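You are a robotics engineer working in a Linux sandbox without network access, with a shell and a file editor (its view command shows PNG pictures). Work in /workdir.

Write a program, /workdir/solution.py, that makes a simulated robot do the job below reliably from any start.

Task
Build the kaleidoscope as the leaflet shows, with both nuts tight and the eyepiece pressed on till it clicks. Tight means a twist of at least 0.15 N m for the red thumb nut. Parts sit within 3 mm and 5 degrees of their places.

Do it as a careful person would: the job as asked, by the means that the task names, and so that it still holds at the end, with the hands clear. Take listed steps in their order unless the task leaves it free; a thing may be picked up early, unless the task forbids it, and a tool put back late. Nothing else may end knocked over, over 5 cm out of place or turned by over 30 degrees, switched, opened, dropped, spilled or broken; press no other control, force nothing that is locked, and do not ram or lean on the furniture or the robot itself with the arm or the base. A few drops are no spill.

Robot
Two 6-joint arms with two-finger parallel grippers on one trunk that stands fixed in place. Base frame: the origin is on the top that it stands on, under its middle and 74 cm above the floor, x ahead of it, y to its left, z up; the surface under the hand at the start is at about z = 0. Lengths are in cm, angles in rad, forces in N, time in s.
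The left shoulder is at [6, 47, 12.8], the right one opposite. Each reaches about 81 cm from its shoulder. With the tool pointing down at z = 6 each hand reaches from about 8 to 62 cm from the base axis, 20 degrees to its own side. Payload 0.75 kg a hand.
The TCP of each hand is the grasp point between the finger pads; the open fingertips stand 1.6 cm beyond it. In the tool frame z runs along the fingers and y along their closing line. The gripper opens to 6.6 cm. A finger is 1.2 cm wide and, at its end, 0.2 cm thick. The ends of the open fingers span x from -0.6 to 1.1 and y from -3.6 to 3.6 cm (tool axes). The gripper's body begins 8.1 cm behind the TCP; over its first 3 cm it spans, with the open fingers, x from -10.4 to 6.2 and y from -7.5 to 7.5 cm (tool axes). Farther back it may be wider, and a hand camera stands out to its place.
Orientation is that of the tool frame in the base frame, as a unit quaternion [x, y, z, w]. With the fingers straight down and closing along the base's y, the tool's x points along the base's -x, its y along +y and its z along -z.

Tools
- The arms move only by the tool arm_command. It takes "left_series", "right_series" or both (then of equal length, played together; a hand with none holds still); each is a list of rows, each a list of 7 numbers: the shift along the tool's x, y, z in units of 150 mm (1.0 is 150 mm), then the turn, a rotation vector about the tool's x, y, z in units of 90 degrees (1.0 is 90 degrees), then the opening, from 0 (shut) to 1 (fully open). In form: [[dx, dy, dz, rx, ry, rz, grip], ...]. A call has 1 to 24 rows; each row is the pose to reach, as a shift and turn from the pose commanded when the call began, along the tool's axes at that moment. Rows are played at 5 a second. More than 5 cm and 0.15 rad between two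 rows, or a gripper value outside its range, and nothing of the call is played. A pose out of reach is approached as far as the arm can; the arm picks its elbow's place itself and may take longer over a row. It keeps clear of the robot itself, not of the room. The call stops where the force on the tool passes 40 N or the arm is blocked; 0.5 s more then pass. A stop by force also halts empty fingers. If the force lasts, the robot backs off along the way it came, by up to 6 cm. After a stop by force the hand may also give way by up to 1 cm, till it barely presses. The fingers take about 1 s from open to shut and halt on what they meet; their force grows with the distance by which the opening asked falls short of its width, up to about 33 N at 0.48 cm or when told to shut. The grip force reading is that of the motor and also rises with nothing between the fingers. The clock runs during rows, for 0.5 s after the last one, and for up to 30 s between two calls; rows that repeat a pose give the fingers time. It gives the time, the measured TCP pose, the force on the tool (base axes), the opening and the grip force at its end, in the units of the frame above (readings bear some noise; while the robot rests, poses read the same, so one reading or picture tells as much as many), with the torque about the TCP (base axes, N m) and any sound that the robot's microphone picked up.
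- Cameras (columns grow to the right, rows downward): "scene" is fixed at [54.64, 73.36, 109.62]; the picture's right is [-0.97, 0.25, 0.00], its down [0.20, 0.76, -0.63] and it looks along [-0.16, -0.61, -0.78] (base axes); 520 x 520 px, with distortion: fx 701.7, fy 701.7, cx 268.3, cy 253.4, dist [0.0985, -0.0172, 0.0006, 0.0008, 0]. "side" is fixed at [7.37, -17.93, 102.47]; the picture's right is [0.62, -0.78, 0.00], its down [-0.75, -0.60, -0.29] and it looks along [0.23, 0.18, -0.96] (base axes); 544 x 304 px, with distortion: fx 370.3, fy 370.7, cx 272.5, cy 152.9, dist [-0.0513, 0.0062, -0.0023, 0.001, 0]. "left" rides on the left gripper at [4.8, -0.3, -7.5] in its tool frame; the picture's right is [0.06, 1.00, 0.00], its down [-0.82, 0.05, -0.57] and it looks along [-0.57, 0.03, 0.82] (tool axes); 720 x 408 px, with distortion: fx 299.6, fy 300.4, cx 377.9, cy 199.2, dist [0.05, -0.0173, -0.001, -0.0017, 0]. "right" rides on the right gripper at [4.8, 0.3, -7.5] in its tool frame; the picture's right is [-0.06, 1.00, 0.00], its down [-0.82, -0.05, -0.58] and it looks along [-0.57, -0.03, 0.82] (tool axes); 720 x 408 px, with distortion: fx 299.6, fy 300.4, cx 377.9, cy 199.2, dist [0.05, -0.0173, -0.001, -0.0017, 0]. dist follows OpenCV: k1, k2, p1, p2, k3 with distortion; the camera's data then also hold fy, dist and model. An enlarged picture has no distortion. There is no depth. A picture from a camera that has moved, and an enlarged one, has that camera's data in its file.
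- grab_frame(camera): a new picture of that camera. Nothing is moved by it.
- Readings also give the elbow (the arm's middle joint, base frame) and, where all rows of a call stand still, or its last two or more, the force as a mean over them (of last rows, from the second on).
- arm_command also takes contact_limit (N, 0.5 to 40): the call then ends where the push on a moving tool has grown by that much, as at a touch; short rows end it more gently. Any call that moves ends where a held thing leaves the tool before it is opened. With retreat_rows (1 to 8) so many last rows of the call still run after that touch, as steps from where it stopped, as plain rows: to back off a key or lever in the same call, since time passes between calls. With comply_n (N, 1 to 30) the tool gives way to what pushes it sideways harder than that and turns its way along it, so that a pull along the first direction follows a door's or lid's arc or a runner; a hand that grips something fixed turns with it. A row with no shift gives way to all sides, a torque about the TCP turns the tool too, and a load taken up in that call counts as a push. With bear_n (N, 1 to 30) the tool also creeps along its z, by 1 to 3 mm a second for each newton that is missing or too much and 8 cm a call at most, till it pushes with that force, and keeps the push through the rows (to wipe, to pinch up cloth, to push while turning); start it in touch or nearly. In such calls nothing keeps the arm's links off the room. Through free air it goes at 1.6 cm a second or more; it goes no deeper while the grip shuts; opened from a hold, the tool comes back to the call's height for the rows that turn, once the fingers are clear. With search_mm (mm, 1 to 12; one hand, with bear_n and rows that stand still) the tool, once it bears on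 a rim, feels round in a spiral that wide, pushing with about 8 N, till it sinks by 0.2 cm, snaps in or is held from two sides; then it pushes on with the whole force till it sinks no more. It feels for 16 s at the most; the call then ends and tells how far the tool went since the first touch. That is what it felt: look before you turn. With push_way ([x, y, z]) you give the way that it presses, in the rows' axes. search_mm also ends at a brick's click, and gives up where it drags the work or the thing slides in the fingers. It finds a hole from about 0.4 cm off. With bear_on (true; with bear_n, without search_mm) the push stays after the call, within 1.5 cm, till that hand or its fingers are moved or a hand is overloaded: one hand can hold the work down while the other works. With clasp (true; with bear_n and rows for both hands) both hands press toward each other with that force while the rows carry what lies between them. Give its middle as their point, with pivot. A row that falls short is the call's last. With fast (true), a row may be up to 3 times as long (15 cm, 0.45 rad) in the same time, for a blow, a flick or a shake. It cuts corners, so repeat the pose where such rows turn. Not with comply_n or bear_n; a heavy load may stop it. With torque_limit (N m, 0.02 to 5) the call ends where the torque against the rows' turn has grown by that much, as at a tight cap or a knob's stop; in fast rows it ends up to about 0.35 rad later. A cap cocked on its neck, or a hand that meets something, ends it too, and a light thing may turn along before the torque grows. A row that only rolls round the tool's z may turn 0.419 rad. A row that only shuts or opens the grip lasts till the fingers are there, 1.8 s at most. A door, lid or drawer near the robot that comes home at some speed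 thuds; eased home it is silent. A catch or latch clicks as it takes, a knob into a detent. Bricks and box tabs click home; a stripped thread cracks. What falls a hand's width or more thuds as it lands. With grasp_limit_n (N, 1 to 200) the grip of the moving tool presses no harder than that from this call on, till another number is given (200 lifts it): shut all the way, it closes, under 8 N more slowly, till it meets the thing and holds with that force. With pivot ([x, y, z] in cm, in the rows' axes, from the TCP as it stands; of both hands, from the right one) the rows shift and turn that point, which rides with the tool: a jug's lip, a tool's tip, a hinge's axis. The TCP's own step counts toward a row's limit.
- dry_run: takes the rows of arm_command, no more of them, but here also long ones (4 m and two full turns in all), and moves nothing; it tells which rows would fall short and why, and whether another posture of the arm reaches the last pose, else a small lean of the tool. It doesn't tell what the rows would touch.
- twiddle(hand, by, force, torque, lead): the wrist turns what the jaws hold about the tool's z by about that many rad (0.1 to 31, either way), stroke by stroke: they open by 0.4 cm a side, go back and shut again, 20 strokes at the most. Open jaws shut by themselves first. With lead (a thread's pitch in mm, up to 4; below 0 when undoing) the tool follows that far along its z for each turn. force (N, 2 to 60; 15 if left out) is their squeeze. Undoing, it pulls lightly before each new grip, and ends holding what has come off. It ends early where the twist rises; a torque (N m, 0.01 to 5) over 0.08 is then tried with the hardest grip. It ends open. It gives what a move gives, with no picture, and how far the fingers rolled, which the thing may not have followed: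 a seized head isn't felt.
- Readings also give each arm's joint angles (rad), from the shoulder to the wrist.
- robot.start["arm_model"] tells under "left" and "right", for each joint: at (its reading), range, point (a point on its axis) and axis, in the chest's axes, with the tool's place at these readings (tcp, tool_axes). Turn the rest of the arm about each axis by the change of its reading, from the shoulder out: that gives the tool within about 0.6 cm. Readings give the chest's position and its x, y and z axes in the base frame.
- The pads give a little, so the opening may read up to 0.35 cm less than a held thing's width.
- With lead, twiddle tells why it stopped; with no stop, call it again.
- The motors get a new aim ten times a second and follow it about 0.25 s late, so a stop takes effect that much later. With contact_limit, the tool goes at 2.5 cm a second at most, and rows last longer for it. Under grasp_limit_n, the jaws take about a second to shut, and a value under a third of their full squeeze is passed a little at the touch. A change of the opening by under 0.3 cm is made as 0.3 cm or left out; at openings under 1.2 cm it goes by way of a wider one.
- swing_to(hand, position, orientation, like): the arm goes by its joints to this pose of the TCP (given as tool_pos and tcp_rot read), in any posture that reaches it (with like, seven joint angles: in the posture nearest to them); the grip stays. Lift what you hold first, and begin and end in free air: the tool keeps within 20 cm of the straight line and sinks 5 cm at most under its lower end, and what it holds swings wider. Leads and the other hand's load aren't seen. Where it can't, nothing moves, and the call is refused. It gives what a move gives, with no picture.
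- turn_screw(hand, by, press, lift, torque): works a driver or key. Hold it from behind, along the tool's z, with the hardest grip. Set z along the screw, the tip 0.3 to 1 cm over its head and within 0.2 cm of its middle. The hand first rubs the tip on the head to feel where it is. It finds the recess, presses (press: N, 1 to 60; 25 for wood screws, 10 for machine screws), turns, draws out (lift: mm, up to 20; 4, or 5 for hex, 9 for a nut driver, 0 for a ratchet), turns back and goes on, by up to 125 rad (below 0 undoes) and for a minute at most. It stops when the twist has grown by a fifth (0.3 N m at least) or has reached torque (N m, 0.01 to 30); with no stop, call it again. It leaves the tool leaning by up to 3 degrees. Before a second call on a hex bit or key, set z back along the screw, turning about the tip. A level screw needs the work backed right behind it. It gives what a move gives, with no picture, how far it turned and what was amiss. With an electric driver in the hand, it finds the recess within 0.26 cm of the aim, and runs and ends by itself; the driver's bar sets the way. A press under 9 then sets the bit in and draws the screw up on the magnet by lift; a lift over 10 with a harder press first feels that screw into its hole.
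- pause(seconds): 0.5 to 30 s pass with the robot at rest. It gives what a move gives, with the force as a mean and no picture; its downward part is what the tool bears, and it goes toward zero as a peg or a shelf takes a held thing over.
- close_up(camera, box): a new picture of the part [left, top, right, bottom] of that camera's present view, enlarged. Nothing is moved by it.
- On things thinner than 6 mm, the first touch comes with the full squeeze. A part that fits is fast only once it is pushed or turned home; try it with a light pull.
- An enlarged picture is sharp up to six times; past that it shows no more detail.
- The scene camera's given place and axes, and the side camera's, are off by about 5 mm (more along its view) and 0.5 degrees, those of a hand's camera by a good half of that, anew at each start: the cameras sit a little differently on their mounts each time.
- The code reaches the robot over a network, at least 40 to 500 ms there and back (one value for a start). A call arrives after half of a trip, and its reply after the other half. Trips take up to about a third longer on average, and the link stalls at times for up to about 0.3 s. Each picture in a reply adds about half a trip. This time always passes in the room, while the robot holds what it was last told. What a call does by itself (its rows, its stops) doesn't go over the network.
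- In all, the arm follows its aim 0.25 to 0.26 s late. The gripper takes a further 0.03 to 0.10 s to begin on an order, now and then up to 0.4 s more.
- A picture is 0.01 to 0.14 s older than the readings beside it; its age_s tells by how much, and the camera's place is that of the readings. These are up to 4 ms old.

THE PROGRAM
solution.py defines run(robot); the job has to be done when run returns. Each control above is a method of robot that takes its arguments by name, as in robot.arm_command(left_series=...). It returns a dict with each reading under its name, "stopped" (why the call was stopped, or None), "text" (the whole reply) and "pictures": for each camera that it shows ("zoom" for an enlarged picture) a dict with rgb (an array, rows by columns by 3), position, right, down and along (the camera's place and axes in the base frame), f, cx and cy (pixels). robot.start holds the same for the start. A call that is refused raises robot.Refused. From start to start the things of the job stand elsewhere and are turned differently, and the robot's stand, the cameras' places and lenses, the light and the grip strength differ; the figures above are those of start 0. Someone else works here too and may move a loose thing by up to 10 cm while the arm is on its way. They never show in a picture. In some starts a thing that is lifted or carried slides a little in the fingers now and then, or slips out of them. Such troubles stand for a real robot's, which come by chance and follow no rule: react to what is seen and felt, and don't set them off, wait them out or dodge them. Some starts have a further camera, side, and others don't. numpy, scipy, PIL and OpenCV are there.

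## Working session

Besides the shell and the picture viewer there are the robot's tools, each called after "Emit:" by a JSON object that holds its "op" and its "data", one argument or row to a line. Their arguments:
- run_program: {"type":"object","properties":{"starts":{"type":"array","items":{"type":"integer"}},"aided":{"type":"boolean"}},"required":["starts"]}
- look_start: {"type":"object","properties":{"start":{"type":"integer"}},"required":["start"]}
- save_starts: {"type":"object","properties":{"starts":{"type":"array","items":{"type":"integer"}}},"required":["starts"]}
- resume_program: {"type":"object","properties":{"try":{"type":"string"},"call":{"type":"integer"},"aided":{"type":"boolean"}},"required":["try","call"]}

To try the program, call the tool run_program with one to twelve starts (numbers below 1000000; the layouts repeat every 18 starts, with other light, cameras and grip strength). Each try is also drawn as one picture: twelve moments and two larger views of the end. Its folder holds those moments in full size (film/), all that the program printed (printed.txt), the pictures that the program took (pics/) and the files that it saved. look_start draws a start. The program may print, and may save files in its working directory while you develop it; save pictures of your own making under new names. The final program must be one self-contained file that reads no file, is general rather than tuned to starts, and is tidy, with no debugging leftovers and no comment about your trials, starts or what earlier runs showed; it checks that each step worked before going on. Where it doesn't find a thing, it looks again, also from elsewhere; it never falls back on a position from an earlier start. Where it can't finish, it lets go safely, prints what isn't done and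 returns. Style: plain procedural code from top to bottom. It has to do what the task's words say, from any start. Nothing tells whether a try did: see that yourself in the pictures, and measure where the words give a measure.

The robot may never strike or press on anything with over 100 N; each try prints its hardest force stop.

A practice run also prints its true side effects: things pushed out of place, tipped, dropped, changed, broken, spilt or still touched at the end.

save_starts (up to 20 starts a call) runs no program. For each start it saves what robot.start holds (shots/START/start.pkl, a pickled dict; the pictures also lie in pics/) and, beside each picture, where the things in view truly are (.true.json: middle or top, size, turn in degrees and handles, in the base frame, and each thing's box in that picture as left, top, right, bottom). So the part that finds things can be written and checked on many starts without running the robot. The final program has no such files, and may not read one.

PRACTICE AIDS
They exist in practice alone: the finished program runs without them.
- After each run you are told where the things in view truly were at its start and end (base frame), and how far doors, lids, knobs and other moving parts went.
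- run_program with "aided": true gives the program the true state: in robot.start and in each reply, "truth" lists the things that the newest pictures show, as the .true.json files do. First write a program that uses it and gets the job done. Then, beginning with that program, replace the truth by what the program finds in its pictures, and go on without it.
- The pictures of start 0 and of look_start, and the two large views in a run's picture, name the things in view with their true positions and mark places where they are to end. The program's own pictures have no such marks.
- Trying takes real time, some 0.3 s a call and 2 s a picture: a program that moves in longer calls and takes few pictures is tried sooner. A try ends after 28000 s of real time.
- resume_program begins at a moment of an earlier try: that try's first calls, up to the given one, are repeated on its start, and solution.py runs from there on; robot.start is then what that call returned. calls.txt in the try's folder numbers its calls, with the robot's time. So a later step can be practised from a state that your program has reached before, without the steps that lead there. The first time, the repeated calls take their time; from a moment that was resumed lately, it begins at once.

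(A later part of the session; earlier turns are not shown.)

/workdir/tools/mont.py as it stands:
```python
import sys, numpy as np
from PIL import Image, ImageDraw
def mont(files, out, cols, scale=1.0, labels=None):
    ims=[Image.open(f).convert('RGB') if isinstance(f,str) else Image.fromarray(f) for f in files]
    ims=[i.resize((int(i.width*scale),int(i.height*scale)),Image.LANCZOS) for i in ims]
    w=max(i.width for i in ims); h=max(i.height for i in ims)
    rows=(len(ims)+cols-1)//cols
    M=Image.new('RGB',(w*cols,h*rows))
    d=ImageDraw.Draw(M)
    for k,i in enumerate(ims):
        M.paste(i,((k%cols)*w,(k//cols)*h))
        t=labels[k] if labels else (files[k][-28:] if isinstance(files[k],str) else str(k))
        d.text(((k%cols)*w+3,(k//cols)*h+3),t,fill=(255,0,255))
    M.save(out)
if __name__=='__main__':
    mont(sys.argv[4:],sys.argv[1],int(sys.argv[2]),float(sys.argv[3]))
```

View /workdir/view/m1.png

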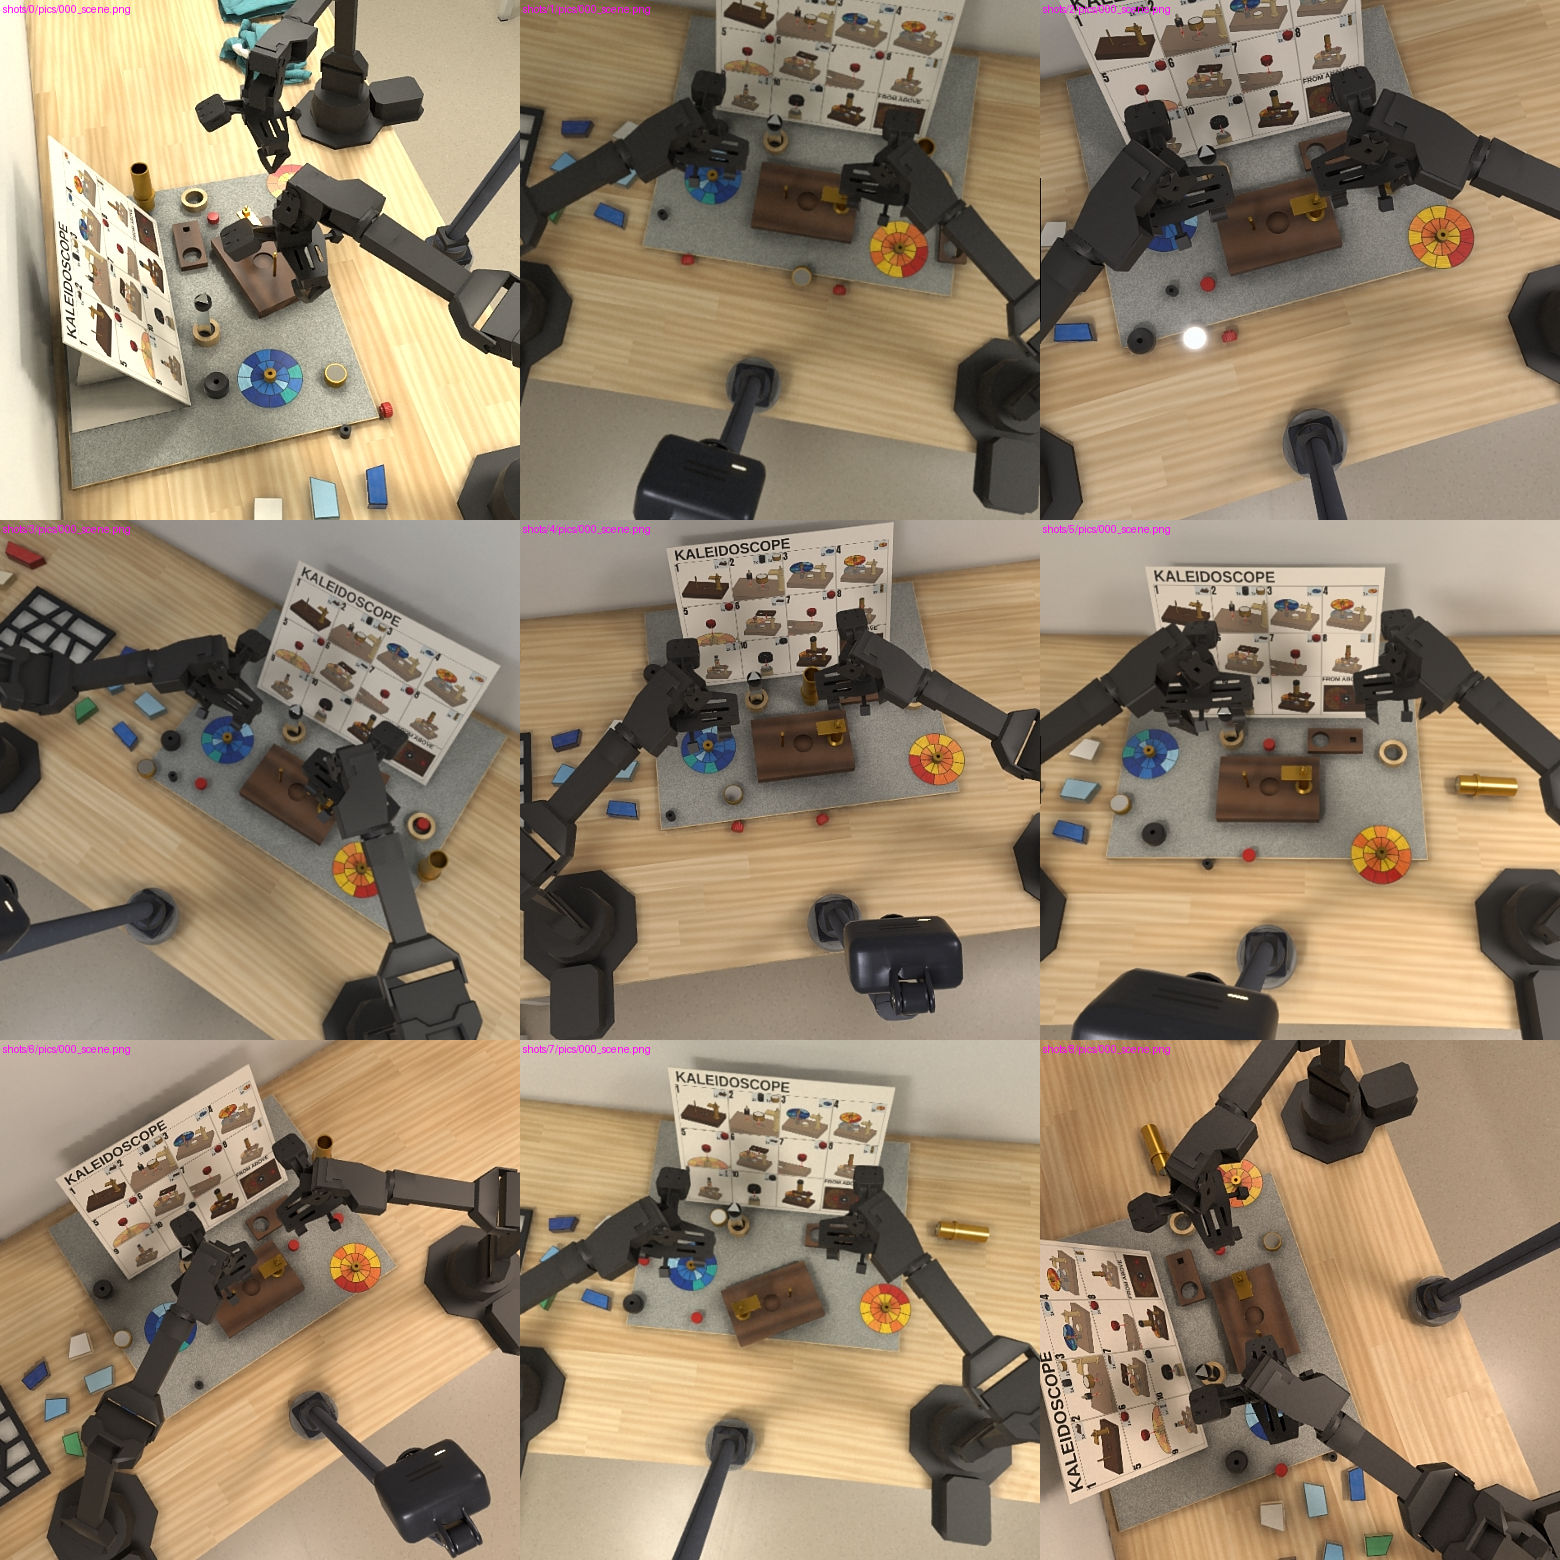

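View /workdir/view/m2.png

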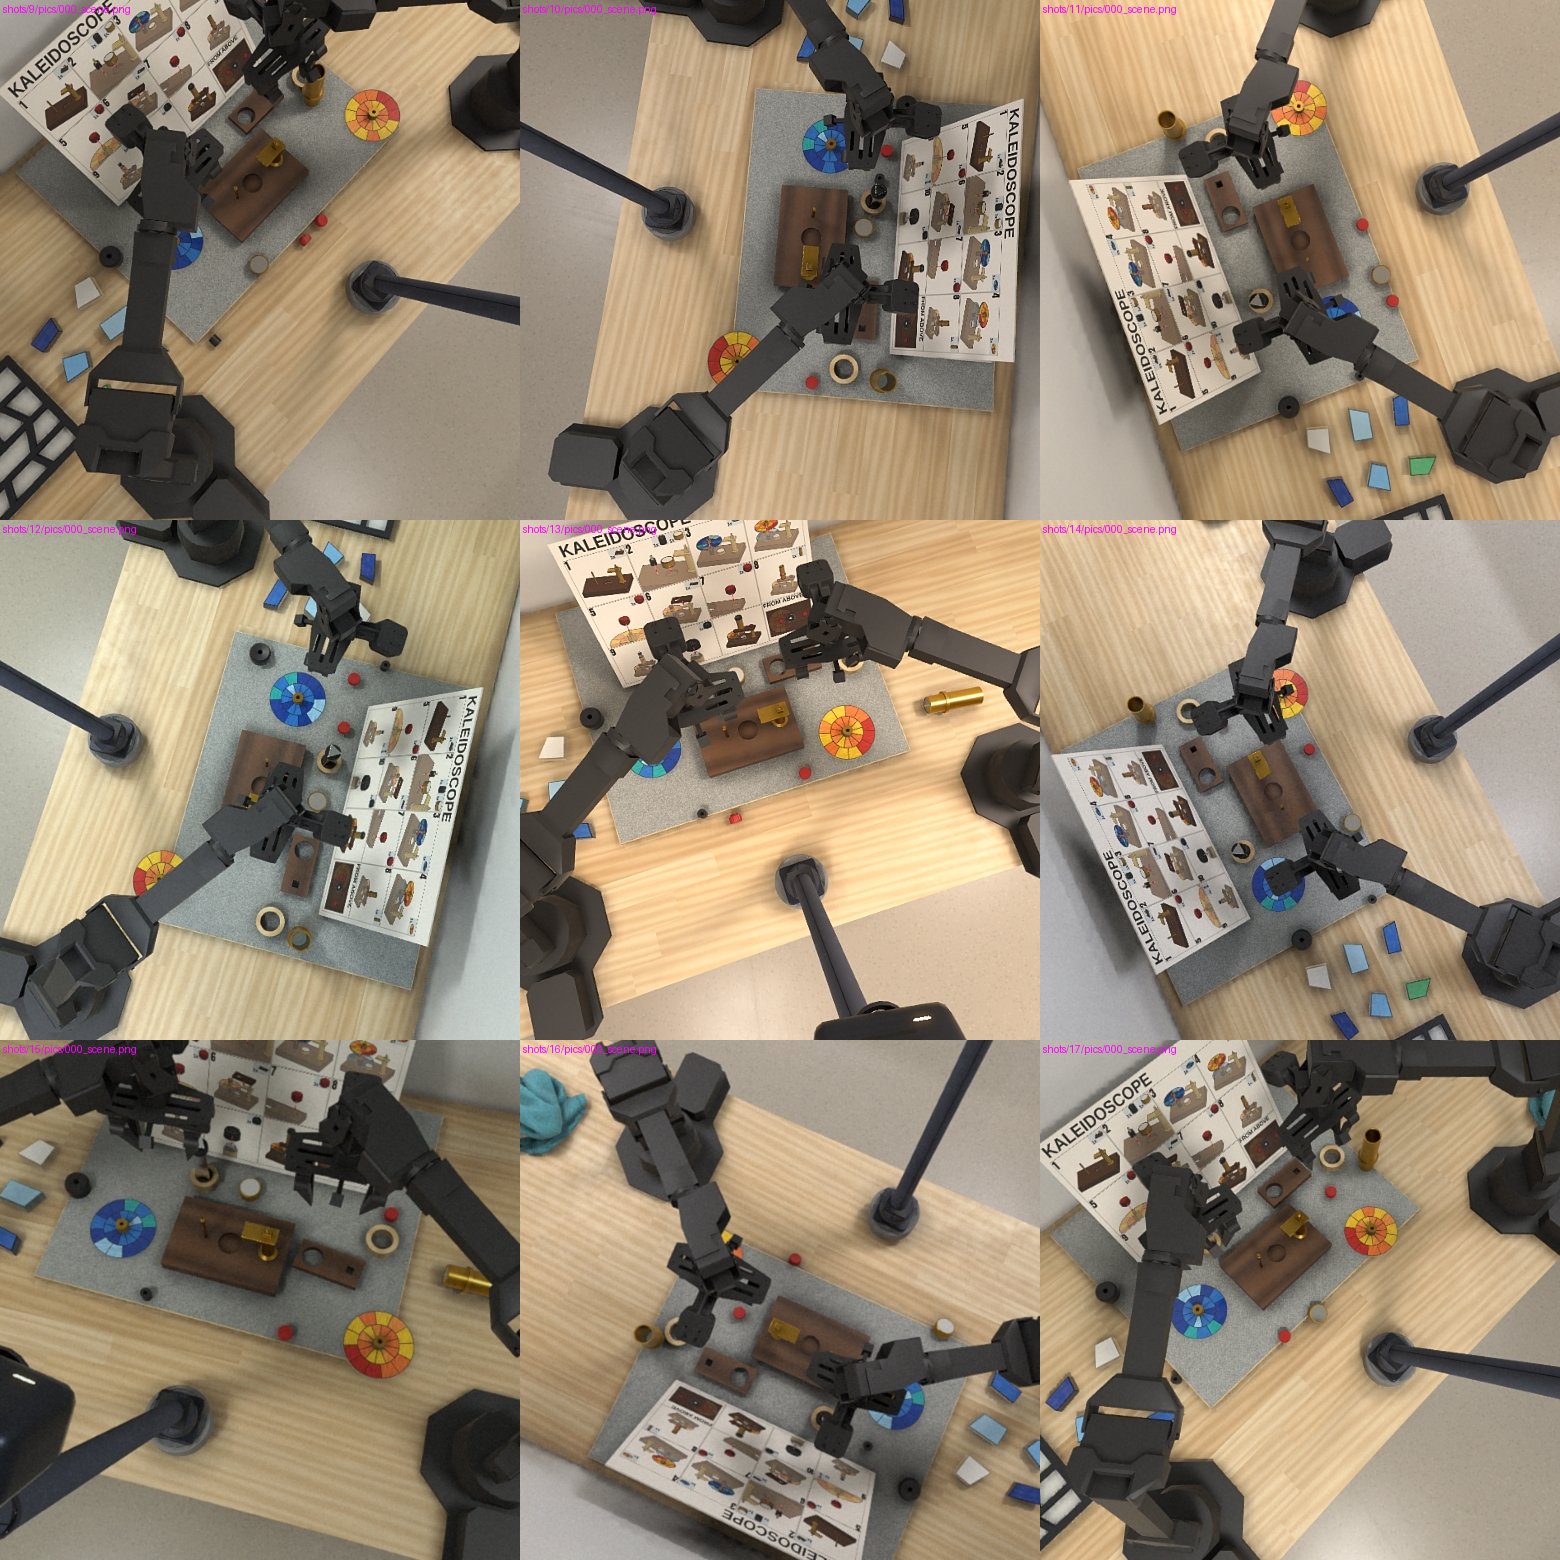

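```bash
cd /workdir; python3 - <<'E'
import json,glob,pickle
from collections import defaultdict
D=defaultdict(list)
for s in range(18):
    T={}
    for f in glob.glob(f'shots/{s}/pics/*.true.json'):
        for t in json.load(open(f))['things']:
            T[(t['name'],tuple(t['centre']))]=t
    for k in sorted(T):
        t=T[k]; D[t['name']].append((s,t['centre'],t['yaw'],t['tilt']))
for n in D:
    if 'block' in n: continue
    print(n)
    print('  '+' | '.join(f"{s}: {c[0]},{c[1]},{c[2]} y{y:.0f} t{ti}" for s,c,y,ti in D[n]))
for s in range(18):
    d=pickle.load(open(f'shots/{s}/start.pkl','rb'))
    P=d['pictures']
    print(s,d['left_tool_pos'],d['right_tool_pos'],d['chest position'],d['arm_model']['left']['point'][1],list(P),P['scene']['position'],P['scene']['f'],P['left']['f'],P['left']['rgb'].shape)
E
```

```text
black eyepiece
  0: 47.9,15.4,2.2 y178 t0 | 1: 48.2,15.7,2.2 y165 t0 | 2: 23.0,22.8,2.2 y98 t0 | 3: 31.6,19.1,2.2 y170 t0 | 4: 56.4,29.8,2.2 y81 t0 | 5: 21.9,22.3,2.2 y168 t0 | 6: 47.2,22.6,2.2 y-145 t0 | 7: 27.2,24.9,2.2 y92 t0 | 8: 48.0,16.5,2.2 y-90 t0 | 9: 41.1,30.1,2.2 y-147 t0 | 10: 43.4,27.9,2.2 y-156 t0 | 11: 43.0,30.1,2.2 y-22 t0 | 12: 22.6,24.8,2.2 y171 t0 | 13: 43.2,29.5,2.2 y-86 t0 | 14: 44.3,24.8,2.2 y141 t0 | 15: 35.0,29.1,2.2 y-76 t0 | 16: 47.5,23.7,2.2 y156 t0 | 17: 48.9,30.3,2.2 y-72 t0
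black spacer
  0: 29.2,28.2,0.9 y-79 t0 | 1: 29.2,23.1,1.9 y-153 t0 | 2: 29.7,16.2,1.9 y111 t0 | 3: 25.2,13.8,1.9 y-113 t0 | 4: 24.8,28.7,1.9 y86 t0 | 5: 16.4,11.9,0.9 y131 t0 | 6: 18.4,16.4,1.9 y170 t0 | 7: 46.8,20.6,1.9 y-2 t0 | 8: 30.2,21.9,0.9 y-85 t0 | 9: 15.3,27.9,0.9 y90 t90 | 10: 39.8,12.6,1.9 y-150 t0 | 11: 27.9,29.1,1.9 y65 t0 | 12: 47.4,29.0,1.9 y43 t0 | 13: 18.1,14.2,1.9 y45 t0 | 14: 27.5,24.2,1.9 y150 t0 | 15: 18.5,11.4,1.9 y29 t0 | 16: 43.6,13.6,1.9 y110 t0 | 17: 26.4,32.0,0.9 y-84 t0
blue glass wheel
  0: 38.8,16.0,2.0 y-91 t0 | 1: 38.5,15.0,2.0 y-90 t0 | 2: 42.2,14.6,2.0 y-164 t0 | 3: 38.6,9.4,2.0 y-90 t0 | 4: 38.5,20.0,2.0 y-90 t0 | 5: 39.1,25.3,2.0 y176 t0 | 6: 32.2,15.0,2.0 y-90 t0 | 7: 36.9,13.4,2.0 y-5 t0 | 8: 38.5,10.0,2.0 y-90 t0 | 9: 34.5,19.5,2.0 y-172 t0 | 10: 29.5,18.1,2.0 y-87 t0 | 11: 29.2,18.1,2.0 y85 t0 | 12: 32.3,17.9,2.0 y-89 t0 | 13: 33.5,20.0,2.0 y-90 t0 | 14: 43.6,12.6,2.0 y-177 t0 | 15: 29.3,19.0,2.0 y91 t0 | 16: 33.5,15.0,2.0 y-90 t0 | 17: 33.5,20.0,2.0 y-90 t0
brass tube
  0: 53.7,-29.3,6.4 y-91 t0 | 1: 47.2,-24.0,6.4 y94 t0 | 2: 37.7,-24.7,6.4 y108 t0 | 3: 36.2,-39.4,6.4 y27 t0 | 4: 46.9,-2.4,6.4 y84 t0 | 5: 32.2,-41.0,2.0 y167 t93 | 6: 45.7,-33.5,6.4 y77 t0 | 7: 50.5,-46.3,2.0 y1 t93 | 8: 44.5,-51.1,2.0 y-165 t93 | 9: 35.0,-21.3,6.4 y-59 t0 | 10: 44.3,-26.1,6.4 y-54 t0 | 11: 45.8,-28.7,6.4 y-15 t0 | 12: 44.4,-26.9,6.4 y-151 t0 | 13: 24.4,-40.2,2.0 y-9 t93 | 14: 52.8,-32.8,6.4 y-2 t0 | 15: 33.5,-40.9,2.1 y3 t93 | 16: 42.3,-32.4,6.4 y-146 t0 | 17: 33.0,-28.2,6.4 y112 t0
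kaleidoscope board
  0: 47.5,-3.1,1.6 y-91 t0 | 1: 47.5,-4.0,1.6 y-90 t0 | 2: 47.3,-3.9,1.6 y-91 t0 | 3: 47.5,-9.7,1.6 y-90 t0 | 4: 47.5,1.0,1.6 y-90 t0 | 5: 42.5,1.0,1.6 y-90 t0 | 6: 41.2,-4.0,1.6 y-90 t0 | 7: 47.2,-4.1,1.6 y-90 t0 | 8: 47.5,-9.0,1.6 y-90 t0 | 9: 42.5,1.0,1.6 y-90 t0 | 10: 39.5,-0.4,1.6 y-87 t0 | 11: 41.4,0.8,1.6 y-88 t0 | 12: 41.6,-0.9,1.6 y-89 t0 | 13: 42.5,1.0,1.6 y-90 t0 | 14: 47.3,-4.9,1.6 y-89 t0 | 15: 41.5,0.1,1.6 y-92 t0 | 16: 42.5,-4.0,1.6 y-90 t0 | 17: 42.5,1.0,1.6 y-90 t0
kaleidoscope foot
  0: 34.0,-7.3,6.8 y-75 t0 | 1: 36.0,-4.0,6.8 y-90 t0 | 2: 35.8,-3.7,6.8 y-91 t0 | 3: 36.0,-9.6,6.8 y-90 t0 | 4: 36.0,1.0,6.8 y-90 t0 | 5: 31.0,1.0,6.8 y-90 t0 | 6: 29.7,-4.0,6.8 y-90 t0 | 7: 29.9,-5.6,6.8 y116 t0 | 8: 36.0,-9.0,6.8 y-90 t0 | 9: 31.0,1.0,6.8 y-90 t0 | 10: 28.0,-1.0,6.8 y-87 t0 | 11: 29.9,0.5,6.8 y-88 t0 | 12: 30.1,-1.1,6.8 y-89 t0 | 13: 31.0,1.0,6.8 y-90 t0 | 14: 35.8,-5.1,6.8 y-89 t0 | 15: 30.0,0.4,6.8 y-92 t0 | 16: 31.0,-4.0,6.8 y-90 t0 | 17: 31.0,1.0,6.8 y-90 t0
kaleidoscope leaflet
  0: 62.2,-3.3,14.3 y-91 t0 | 1: 62.2,-4.0,14.3 y-90 t0 | 2: 62.0,-4.1,14.3 y-91 t0 | 3: 62.2,-9.8,14.3 y-90 t0 | 4: 62.2,1.0,14.3 y-90 t0 | 5: 57.2,1.0,14.3 y-90 t0 | 6: 55.9,-4.0,14.3 y-90 t0 | 7: 61.9,-4.1,14.3 y-90 t0 | 8: 62.2,-9.0,14.3 y-90 t0 | 9: 57.2,1.0,14.3 y-90 t0 | 10: 54.2,0.4,14.3 y-87 t0 | 11: 56.1,1.2,14.3 y-88 t0 | 12: 56.3,-0.7,14.3 y-89 t0 | 13: 57.2,1.0,14.3 y-90 t0 | 14: 61.9,-4.6,14.3 y-89 t0 | 15: 56.2,-0.4,14.3 y-92 t0 | 16: 57.2,-4.0,14.3 y-90 t0 | 17: 57.2,1.0,14.3 y-90 t0
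mirror prism
  0: 47.6,4.9,6.9 y-91 t0 | 1: 47.5,4.0,6.9 y-90 t0 | 2: 47.4,4.1,6.9 y-91 t0 | 3: 47.5,-1.7,6.9 y-90 t0 | 4: 47.5,9.0,6.9 y-90 t0 | 5: 42.5,9.0,6.9 y-90 t0 | 6: 41.2,4.0,6.9 y-90 t0 | 7: 47.3,3.9,6.9 y-90 t0 | 8: 47.5,-1.0,6.9 y-90 t0 | 9: 42.5,9.0,6.9 y-90 t0 | 10: 39.1,7.6,6.9 y-87 t0 | 11: 41.2,8.8,6.9 y-88 t0 | 12: 41.5,7.1,6.9 y-89 t0 | 13: 42.5,9.0,6.9 y-90 t0 | 14: 47.1,3.1,6.9 y-89 t0 | 15: 41.8,8.1,6.9 y-92 t0 | 16: 42.5,4.0,6.9 y-90 t0 | 17: 42.5,9.0,6.9 y-90 t0
orange glass wheel
  0: 22.5,-27.9,2.0 y-57 t0 | 1: 30.0,-23.0,2.0 y-90 t0 | 2: 26.2,-30.3,2.0 y-104 t0 | 3: 29.9,-28.6,2.0 y-90 t0 | 4: 29.8,-25.7,2.0 y147 t0 | 5: 18.4,-20.3,2.0 y-153 t0 | 6: 21.1,-25.9,2.0 y162 t0 | 7: 31.4,-30.4,2.0 y4 t0 | 8: 30.5,-38.7,2.0 y12 t0 | 9: 23.4,-26.9,2.0 y-77 t0 | 10: 17.2,-26.3,2.0 y-157 t0 | 11: 21.2,-25.2,2.0 y-61 t0 | 12: 16.2,-23.6,1.9 y-116 t9 | 13: 25.0,-18.0,2.0 y-90 t0 | 14: 24.2,-24.1,2.0 y-163 t0 | 15: 19.5,-27.2,2.0 y-179 t0 | 16: 22.4,-28.9,2.0 y88 t0 | 17: 21.3,-17.4,2.0 y110 t0
red thumb nut
  0: 21.6,26.3,1.2 y90 t90 | 0: 41.0,-21.6,1.9 y-37 t0 | 1: 20.3,-12.9,1.2 y-88 t90 | 1: 21.3,16.7,1.2 y104 t90 | 2: 19.8,9.0,1.2 y88 t90 | 2: 29.1,10.2,1.9 y-127 t0 | 3: 27.1,8.0,1.9 y-136 t0 | 3: 44.5,-34.2,1.9 y-148 t0 | 4: 20.4,-0.8,1.2 y-67 t90 | 4: 21.0,16.0,1.2 y76 t90 | 5: 17.8,4.2,1.9 y168 t0 | 5: 40.9,1.4,1.9 y-166 t0 | 6: 32.3,-29.0,1.9 y2 t0 | 6: 32.7,-17.3,1.9 y-54 t0 | 7: 25.3,10.7,1.9 y116 t0 | 7: 37.3,24.1,1.9 y-86 t0 | 8: 38.6,-25.5,1.9 y8 t0 | 8: 40.4,20.8,1.9 y23 t0 | 9: 16.0,1.7,1.2 y91 t90 | 9: 16.3,-3.3,1.2 y-112 t27 | 10: 31.7,-28.3,1.9 y-153 t0 | 10: 40.6,18.3,1.9 y94 t0 | 11: 16.8,17.5,1.9 y168 t0 | 11: 17.2,1.3,1.9 y-165 t0 | 12: 42.1,24.7,1.9 y-95 t0 | 12: 42.7,14.5,1.9 y-33 t0 | 13: 15.4,8.5,1.2 y-89 t90 | 13: 19.5,-7.3,1.9 y-150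 t0 | 14: 24.7,-10.2,1.9 y-2 t0 | 14: 39.0,-24.0,1.9 y-23 t0 | 15: 17.4,-12.3,1.9 y-101 t0 | 15: 42.6,-25.0,1.9 y146 t0 | 16: 16.4,-14.0,1.1 y15 t21 | 16: 30.8,-19.4,1.9 y154 t0 | 17: 17.6,11.4,1.9 y-71 t0 | 17: 33.4,-17.5,1.9 y-91 t0
round mirror
  0: 27.9,18.6,2.0 y133 t0 | 1: 21.7,-5.4,1.7 y-34 t28 | 2: 21.3,14.3,1.5 y-12 t22 | 3: 23.6,19.4,2.0 y-46 t0 | 4: 27.5,16.0,2.0 y-90 t0 | 5: 27.8,29.4,2.0 y91 t0 | 6: 35.6,24.7,2.0 y-42 t0 | 7: 48.8,8.7,2.0 y86 t0 | 8: 27.5,-23.3,2.0 y71 t0 | 9: 19.0,11.7,2.0 y-163 t0 | 10: 37.9,2.3,2.0 y84 t0 | 11: 17.1,11.9,2.0 y17 t0 | 12: 41.3,-1.2,2.0 y93 t0 | 13: 42.8,-0.2,2.0 y73 t0 | 14: 23.8,8.2,2.0 y-46 t0 | 15: 41.5,-0.2,2.0 y-99 t0 | 16: 16.9,18.1,1.7 y171 t32 | 17: 16.5,3.4,1.6 y54 t24
wooden arm
  0: 46.9,-16.1,1.7 y-91 t0 | 1: 34.5,-32.9,1.7 y4 t0 | 2: 46.6,-16.9,1.7 y-91 t0 | 3: 47.1,-18.3,1.7 y92 t0 | 4: 47.0,-12.0,1.7 y-90 t0 | 5: 42.0,-12.0,1.7 y-90 t0 | 6: 40.7,-17.0,1.7 y-90 t0 | 7: 46.7,-17.1,1.7 y-90 t0 | 8: 47.0,-22.0,1.7 y-90 t0 | 9: 42.0,-12.0,1.7 y-90 t0 | 10: 39.7,-13.4,1.7 y-87 t0 | 11: 41.3,-12.2,1.7 y-88 t0 | 12: 41.3,-14.0,1.7 y-89 t0 | 13: 42.0,-12.0,1.7 y-90 t0 | 14: 47.0,-17.9,1.7 y-89 t0 | 15: 31.1,-16.6,1.7 y-98 t0 | 16: 42.0,-17.0,1.7 y-90 t0 | 17: 42.0,-12.0,1.7 y-90 t0
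0 [33.06, 12.24, 23.26] [31.71, -15.53, 23.31] [0.01, 0.01, 12.8] [6.0, 47.0, 0.0] ['scene', 'right', 'left', 'side'] [ 54.64  73.36 109.62] 701.7 299.6 (408, 720, 3)
1 [32.77, 13.01, 23.19] [31.19, -16.49, 23.2] [-0.02, 0.0, 12.8] [6.0, 47.0, 0.0] ['scene', 'right', 'left', 'side'] [ -2.71  -6.63 133.75] 701.7 299.6 (408, 720, 3)
2 [34.1, 8.79, 23.08] [31.34, -16.2, 23.17] [0.01, -0.0, 12.8] [6.0, 47.0, 0.0] ['scene', 'right', 'left', 'side'] [ 9.41 -1.25 97.72] 574.9 299.6 (408, 720, 3)
3 [34.73, 6.4, 23.04] [27.67, -22.0, 30.79] [0.0, 0.01, 12.79] [6.0, 47.0, 0.0] ['scene', 'right', 'left', 'side'] [ -7.29 -31.01 129.25] 662.5 299.6 (408, 720, 3)
4 [29.04, 20.19, 29.4] [34.16, -8.71, 23.11] [-0.02, 0.01, 12.81] [6.0, 47.0, 0.0] ['scene', 'right', 'left', 'side'] [-17.04   9.93 135.24] 701.7 299.6 (408, 720, 3)
5 [34.15, 8.8, 23.1] [35.52, -21.76, 23.19] [0.0, -0.01, 12.79] [6.0, 47.0, 0.0] ['scene', 'right', 'left', 'side'] [-11.67  -7.74 102.85] 559.8 299.6 (408, 720, 3)
6 [28.74, 2.75, 23.04] [29.63, -19.1, 27.21] [0.0, 0.0, 12.8] [6.0, 47.0, 0.0] ['scene', 'right', 'left', 'side'] [  2.85  10.21 139.14] 643.5 299.6 (408, 720, 3)
7 [33.22, 11.78, 23.21] [36.15, -20.85, 23.31] [0.01, 0.02, 12.79] [6.0, 47.0, 0.0] ['scene', 'right', 'left', 'side'] [  8.63 -10.67 110.73] 499.3 299.6 (408, 720, 3)
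8 [34.57, 6.86, 23.02] [34.93, -22.84, 23.26] [-0.01, -0.01, 12.81] [6.0, 47.0, 0.0] ['scene', 'right', 'left', 'side'] [ 31.01   9.29 106.39] 510.0 299.6 (408, 720, 3)
9 [32.29, 14.22, 23.16] [33.6, -10.85, 23.12] [0.0, -0.01, 12.81] [6.0, 47.0, 0.0] ['scene', 'right', 'left', 'side'] [  6.71  22.47 101.43] 519.2 299.6 (408, 720, 3)
10 [32.63, 13.34, 23.14] [32.42, -13.86, 23.09] [0.02, -0.02, 12.78] [6.0, 47.0, 0.0] ['scene', 'right', 'left', 'side'] [ 26.13 -23.78 136.58] 701.7 299.6 (408, 720, 3)
11 [32.64, 13.27, 23.14] [31.86, -15.1, 23.18] [0.0, -0.01, 12.78] [6.0, 47.0, 0.0] ['scene', 'right', 'left', 'side'] [ 30.96  11.18 141.35] 701.7 299.6 (408, 720, 3)
12 [35.25, 22.34, 23.16] [34.32, -8.15, 23.05] [0.01, -0.01, 12.79] [6.0, 47.0, 0.0] ['scene', 'right', 'left', 'side'] [ 37.17 -19.78 137.38] 701.7 299.6 (408, 720, 3)
13 [27.66, 8.12, 27.4] [32.11, -14.67, 23.22] [0.0, 0.01, 12.79] [6.0, 47.0, 0.0] ['scene', 'right', 'left', 'side'] [  1.9    2.23 108.72] 546.1 299.6 (408, 720, 3)
14 [32.81, 12.88, 23.19] [31.16, -16.5, 25.68] [0.02, -0.0, 12.8] [6.0, 47.0, 0.0] ['scene', 'right', 'left', 'side'] [ 37.47  12.76 140.19] 652.8 299.6 (408, 720, 3)
15 [33.81, 9.93, 23.1] [31.4, -16.03, 23.21] [0.01, -0.02, 12.79] [6.0, 47.0, 0.0] ['scene', 'right', 'left', 'side'] [-14.28 -17.41 102.13] 647.0 299.6 (408, 720, 3)
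16 [34.97, 4.56, 23.03] [29.11, -20.02, 28.64] [0.0, 0.01, 12.8] [6.0, 47.0, 0.0] ['scene', 'right', 'left', 'side'] [ 43.07  -3.26 139.29] 701.7 299.6 (408, 720, 3)
17 [32.96, 12.51, 23.14] [32.91, -12.64, 23.13] [0.0, -0.01, 12.79] [6.0, 47.0, 0.0] ['scene', 'right', 'left', 'side'] [ 1.3  21.93 98.34] 495.8 299.6 (408, 720, 3)
```

Emit:
{"op": "look_start", "data": {
  "start": 5
}}

```text
t: 0.0
left_tool_pos: [34.15, 8.8, 23.1]
left_tcp_rot: [0.003, 1.0, 0.007, -0.004]
left_contact_force: [-1.0, 0.7, -0.7]
left_ft_torque: [-0.03, -0.01, -0.03]
left_finger_gap: 6.61
left_gripper_force: 0.0
left_joint angles: [0.935, 0.447, 0.0, 0.93, 0.0, 1.782, 0.93]
left_elbow: [16.91, 32.2, 37.29]
right_tool_pos: [35.52, -21.76, 23.19]
right_tcp_rot: [-0.003, 1.0, -0.004, -0.006]
right_contact_force: [-0.6, -0.3, 0.4]
right_ft_torque: [0.0, 0.02, 0.01]
right_finger_gap: 6.61
right_gripper_force: 0.0
right_joint angles: [0.707, 0.108, 0.0, 1.422, 0.002, 1.627, 0.7]
right_elbow: [13.0, -41.1, 42.0]
chest position: [0.0, -0.01, 12.79]
chest axes: [[1.0, 0.0, 0.0], [0.0, 1.0, 0.0], [0.0, 0.0, 1.0]]
pictures: runs/002_start5/pics/000_scene.png, runs/002_start5/pics/000_right.png, runs/002_start5/pics/000_left.png, runs/002_start5/pics/000_side.png
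```

```bash
cd /workdir; cat > solution.py <<'E'
import numpy as np, time, pickle, inspect
from PIL import Image
from scipy.spatial.transform import Rotation as Rot
def run(robot):
    print([a for a in dir(robot) if not a.startswith('__')])
    t=time.time()
    s=robot.start
    # move both hands aside
    r=robot.swing_to(hand='left',position=[25,35,28],orientation=[0,1,0,0]); print(r['text'],list(r['pictures']),time.time()-t)
    r=robot.swing_to(hand='right',position=[25,-35,28],orientation=[0,1,0,0]); print(r['text'],list(r['pictures']),time.time()-t)
    r=robot.arm_command(left_series=[[0,0,0.01,0,0,0,1]]); print(r['text'],list(r['pictures']),time.time()-t, list(r))
    r=robot.grab_frame(camera='scene'); print(r['text'],list(r['pictures']),time.time()-t)
    for b in [[140,40,270,170],[250,40,380,170],[140,110,270,240],[250,110,380,240]]:
        r=robot.close_up(camera='scene',box=b); print(r['text'],list(r['pictures']),time.time()-t)
        p=r['pictures']['zoom']; print({k:(v.shape if k=='rgb' else v) for k,v in p.items()})
    # the hand camera toward the leaflet
    R=Rot.from_euler('y',-30,degrees=True)*Rot.from_quat([0,1,0,0])*Rot.from_euler('z',180,degrees=True)
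    R=Rot.from_euler('y',-25,degrees=True)*Rot.from_quat([0,1,0,0])
    r=robot.swing_to(hand='right',position=[36,0,26],orientation=list(R.as_quat())); print(r['text'],time.time()-t)
    r=robot.grab_frame(camera='right'); print(r['text'],list(r['pictures']),time.time()-t)
    r=robot.close_up(camera='right',box=[200,100,560,304]); p=r['pictures']['zoom']; print({k:(v.shape if k=='rgb' else v) for k,v in p.items()},time.time()-t)
E
```

```text
(no output)
```

Emit:
{"op": "run_program", "data": {
  "starts": [5],
  "aided": true
}}

```text
start 5: the program ran to its end; ended at 8 s after 11 calls; force stops 0; side effects: none; picture: runs/003_start5/film.png
truly, at the start (base frame, cm): kaleidoscope foot middle [31.0, 1.0, 6.8], turned -90.0 degrees; round mirror middle [27.8, 29.4, 2.0], turned 91.0 degrees; black spacer middle [16.4, 11.9, 0.9], turned 131.0 degrees; blue glass wheel middle [39.1, 25.3, 2.0], turned 176.0 degrees; orange glass wheel middle [18.4, -20.3, 2.0], turned -153.0 degrees; wooden arm middle [42.0, -12.0, 1.7], turned -90.0 degrees; brass tube middle [32.2, -41.0, 2.0], turned 167.0 degrees; mirror prism middle [42.5, 9.0, 6.9], turned -90.0 degrees; red thumb nut middle [40.9, 1.4, 1.9], turned -166.0 degrees; red thumb nut middle [17.8, 4.2, 1.9], turned 168.0 degrees; black eyepiece middle [21.9, 22.3, 2.2], turned 168.0 degrees; kaleidoscope board middle [42.5, 1.0, 1.6], turned -90.0 degrees; kaleidoscope leaflet middle [57.2, 1.0, 14.3], turned -90.0 degrees; blue glass block middle [30.8, 37.7, 1.1], turned -100.0 degrees; white glass block middle [39.8, 38.3, 1.1], turned -105.0 degrees; blue glass block middle [22.5, 37.8, 1.1], turned 75.0 degrees
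truly, at the end (base frame, cm): kaleidoscope foot middle [31.0, 1.0, 6.8], turned -90.0 degrees; round mirror middle [27.8, 29.4, 2.0], turned 91.0 degrees; black spacer middle [16.4, 11.9, 0.9], turned 131.0 degrees; blue glass wheel middle [39.1, 25.3, 2.0], turned 176.0 degrees; orange glass wheel middle [18.4, -20.3, 2.0], turned -153.0 degrees; wooden arm middle [42.0, -12.0, 1.7], turned -90.0 degrees; brass tube middle [32.2, -41.0, 2.0], turned 167.0 degrees; mirror prism middle [42.5, 9.0, 6.9], turned -90.0 degrees; red thumb nut middle [40.9, 1.4, 1.9], turned -166.0 degrees; red thumb nut middle [17.8, 4.2, 1.9], turned 168.0 degrees; black eyepiece middle [21.9, 22.3, 2.2], turned 168.0 degrees; kaleidoscope board middle [42.5, 1.0, 1.6], turned -90.0 degrees; kaleidoscope leaflet middle [57.2, 1.0, 14.3], turned -90.0 degrees; blue glass block middle [22.5, 37.8, 1.1], turned 75.0 degrees; blue glass block middle [30.8, 37.7, 1.1], turned -100.0 degrees; white glass block middle [39.8, 38.3, 1.1], turned -105.0 degrees
ight_elbow', "left joints allow a turn about the tool's z of", 'chest position', 'chest axes', 'truth', 'pictures']
taken ['scene'] 4.1178529262542725
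4.03 times; it has an f, cx and cy of its own ['zoom'] 4.6340012550354
{'position': array([-11.67,  -7.74, 102.85]), 'right': array([ 0.0102, -0.9999,  0.    ]), 'down': array([-0.9109, -0.0093, -0.4125]), 'along': array([ 0.4124,  0.0042, -0.911 ]), 'f': 2254.0, 'cx': 513.0, 'cy': 850.8, 'age_s': 0.036, 'rgb': (520, 520, 3)}
4.02 times; it has an f, cx and cy of its own ['zoom'] 5.098985433578491
{'position': array([-11.67,  -7.74, 102.85]), 'right': array([ 0.0102, -0.9999,  0.    ]), 'down': array([-0.9109, -0.0093, -0.4125]), 'along': array([ 0.4124,  0.0042, -0.911 ]), 'f': 2252.5, 'cx': 73.4, 'cy': 850.4, 'age_s': 0.021, 'rgb': (520, 520, 3)}
4.02 times; it has an f, cx and cy of its own ['zoom'] 5.645251512527466
{'position': array([-11.67,  -7.74, 102.85]), 'right': array([ 0.0102, -0.9999,  0.    ]), 'down': array([-0.9109, -0.0093, -0.4125]), 'along': array([ 0.4124,  0.0042, -0.911 ]), 'f': 2249.7, 'cx': 513.1, 'cy': 573.3, 'age_s': 0.039, 'rgb': (520, 520, 3)}
4.02 times; it has an f, cx and cy of its own ['zoom'] 6.118474721908569
{'position': array([-11.67,  -7.74, 102.85]), 'right': array([ 0.0102, -0.9999,  0.    ]), 'down': array([-0.9109, -0.0093, -0.4125]), 'along': array([ 0.4124,  0.0042, -0.911 ]), 'f': 2248.3, 'cx': 73.2, 'cy': 573.0, 'age_s': 0.023, 'rgb': (520, 520, 3)}
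t: 7.9
left_tool_pos: [25.02, 34.94, 27.54]
left_tcp_rot: [0.001, 1.0, 0.004, -0.006]
left_contact_force: [2.0, -1.4, 1.1]
left_ft_torque: [0.02, 0.06, -0.02]
left_finger_gap: 6.61
left_gripper_force: 0.0
left_joint angles: [0.564, -0.419, 0.0, 1.827, 0.002, 1.749, 0.562]
left_elbow: [0.29, 50.61, 42.6]
right_tool_pos: [35.95, 0.04, 24.88]
right_tcp_rot: [-0.003, 0.978, -0.012, 0.208]
right_contact_force: [-2.7, -6.7, -2.1]
right_ft_torque: [0.04, 0.02, 0.03]
right_finger_gap: 6.61
right_gripper_force: 0.1
right_joint angles: [1.14, 0.775, 0.0, 0.344, -0.403, 1.838, 0.988]
right_elbow: [16.5, -24.1, 30.1]
chest position: [0.0, -0.01, 12.79]
chest axes: [[1.0, 0.0, 0.0], [0.0, 1.0, 0.0], [0.0, 0.0, 1.0]] 8.229002475738525
taken ['right'] 8.828133583068848
{'position': array([28.47,  0.41, 30.  ]), 'right': array([0.0531, 0.9986, 0.0071]), 'down': array([ 0.5099, -0.0333,  0.8595]), 'along': array([ 0.8586, -0.0419, -0.511 ]), 'f': 608.4, 'cx': 354.8, 'cy': 199.8, 'age_s': 0.023, 'rgb': (411, 720, 3)} 9.405949115753174
```

```bash
cd /workdir; ls runs/003_start5 runs/003_start5/pics; cat runs/003_start5/calls.txt; head -c 3500 runs/003_start5/printed.txt
```

```text
runs/003_start5:
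calls.txt
film
film.png
pics
printed.txt
solution.py

runs/003_start5/pics:
000_left.json
000_left.png
000_right.json
000_right.png
000_scene.json
000_scene.png
000_side.json
000_side.png
004_scene.json
004_scene.png
005_zoom.json
005_zoom.png
006_zoom.json
006_zoom.png
007_zoom.json
007_zoom.png
008_zoom.json
008_zoom.png
010_right.json
010_right.png
011_zoom.json
011_zoom.png
1 1.8 s swing_to
2 3.3 s swing_to
3 4.2 s arm_command
4 4.3 s grab_frame
5 4.5 s close_up
6 4.8 s close_up
7 5.0 s close_up
8 5.3 s close_up
9 7.9 s swing_to
10 8.1 s grab_frame
11 8.3 s close_up
['Refused', '_answer', '_n', 'start']
t: 1.8
left_tool_pos: [25.21, 34.81, 27.72]
left_tcp_rot: [0.001, 1.0, 0.002, -0.004]
left_contact_force: [2.4, -2.3, 1.1]
left_ft_torque: [-0.06, -0.06, -0.02]
left_finger_gap: 6.61
left_gripper_force: 0.1
left_joint angles: [0.565, -0.415, 0.0, 1.817, 0.002, 1.749, 0.562]
left_elbow: [0.4, 50.6, 42.68]
right_tool_pos: [35.54, -21.78, 23.19]
right_tcp_rot: [-0.003, 1.0, -0.005, -0.006]
right_contact_force: [0.3, 0.8, 0.7]
right_ft_torque: [0.07, -0.01, 0.03]
right_finger_gap: 6.61
right_gripper_force: 0.0
right_joint angles: [0.707, 0.108, 0.0, 1.422, 0.0, 1.627, 0.7]
right_elbow: [13.02, -41.02, 42.0]
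chest position: [0.0, -0.01, 12.79]
chest axes: [[1.0, 0.0001, 0.0], [-0.0001, 1.0, 0.0], [0.0, 0.0, 1.0]] [] 1.5339486598968506
t: 3.3
left_tool_pos: [25.11, 34.9, 27.67]
left_tcp_rot: [0.001, 1.0, 0.003, -0.004]
left_contact_force: [2.0, -2.3, 1.8]
left_ft_torque: [-0.06, -0.07, 0.0]
left_finger_gap: 6.61
left_gripper_force: 0.0
left_joint angles: [0.565, -0.419, 0.0, 1.822, 0.002, 1.749, 0.562]
left_elbow: [0.29, 50.61, 42.6]
right_tool_pos: [25.25, -34.88, 27.65]
right_tcp_rot: [0.0, 1.0, -0.002, -0.004]
right_contact_force: [1.8, 1.8, 2.7]
right_ft_torque: [0.05, -0.15, -0.07]
right_finger_gap: 6.61
right_gripper_force: 0.1
right_joint angles: [0.562, -0.415, 0.0, 1.819, 0.0, 1.745, 0.56]
right_elbow: [0.39, -50.6, 42.7]
chest position: [0.0, -0.01, 12.79]
chest axes: [[1.0, 0.0, 0.0], [0.0, 1.0, 0.0], [0.0, 0.0, 1.0]] [] 2.745004892349243
t: 4.2
left_tool_pos: [25.04, 34.92, 27.57]
left_tcp_rot: [0.001, 1.0, 0.004, -0.006]
left_contact_force: [3.3, -1.9, 1.5]
left_ft_torque: [0.01, 0.1, 0.01]
left_finger_gap: 6.61
left_gripper_force: 0.0
left_joint angles: [0.564, -0.419, 0.0, 1.826, 0.002, 1.749, 0.562]
left_elbow: [0.29, 50.61, 42.6]
right_tool_pos: [25.2, -34.91, 27.63]
right_tcp_rot: [0.0, 1.0, -0.003, -0.004]
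right_contact_force: [2.5, 1.0, 1.4]
right_ft_torque: [0.01, -0.14, -0.01]
right_finger_gap: 6.61
right_gripper_force: 0.1
right_joint angles: [0.562, -0.415, 0.0, 1.82, 0.0, 1.749, 0.56]
right_elbow: [0.39, -50.6, 42.7]
left joints allow a turn about the tool's z of: [3.491, -2.443]
chest position: [0.0, -0.01, 12.79]
chest axes: [[1.0, 0.0, 0.0], [0.0, 1.0, 0.0], [0.0, 0.0, 1.0]] [] 3.416635751724243 ['stopped', 'text', 't', 'left_tool_pos', 'left_tcp_rot', 'left_contact_force', 'left_ft_torque', 'left_finger_gap', 'left_gripper_force', 'left_joint angles', 'left_elbow', 'right_tool_pos', 'right_tcp_rot', 'right_contact_force', 'right_ft_torque', 'right_finger_gap', 'right_gripper_force', 'right_joint angles', 'right_elbow', "left joints allow a turn about the tool's z of", 'chest position', 'chest axes', 'truth', 'pictures']
taken ['scene'] 4.1178529262542725
4.03 times; it has an f, cx and cy of its own ['zoom'] 4.6340012550354
{'position': array([-11.67,  -7.74, 102.85]), 'right': array([ 0.0102, -0.9999,  0.    ]), 'down': array([-0.9109, -0.0093, -0.4125]), 'along': array([ 0.4124,  0.0042, -0.911 ]), 'f': 2254.0, 'cx': 513.0, 'cy': 850.8, 'age_s': 0.036, 'rgb': (520, 520, 3)}
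4.02 times; it has an f, cx and cy of its own ['zoom'] 5.098985433578491
{'position': array([-11.67,  -7.74, 102.85]), 'right': array([ 0.0102, -0.9999,  0.    ]), 'down': array([-0.9109, -0.0093, -0.4125]), 'along': array([ 0.4124,  0.0042, -0.911 ]), 'f': 2252.5, 'cx': 73.4, 'cy': 850.4, 'age_s': 0.021, 'rgb': (520, 520, 3)}
4.02 times; it has an f, cx and cy of its own ['zoom'] 5.645251512527466
{'posi
```

```bash
cd /workdir; python3 tools/mont.py view/m1.png 2 1.4 runs/003_start5/pics/00{5,6,7,8}_zoom.png
```

```text
(no output)
```

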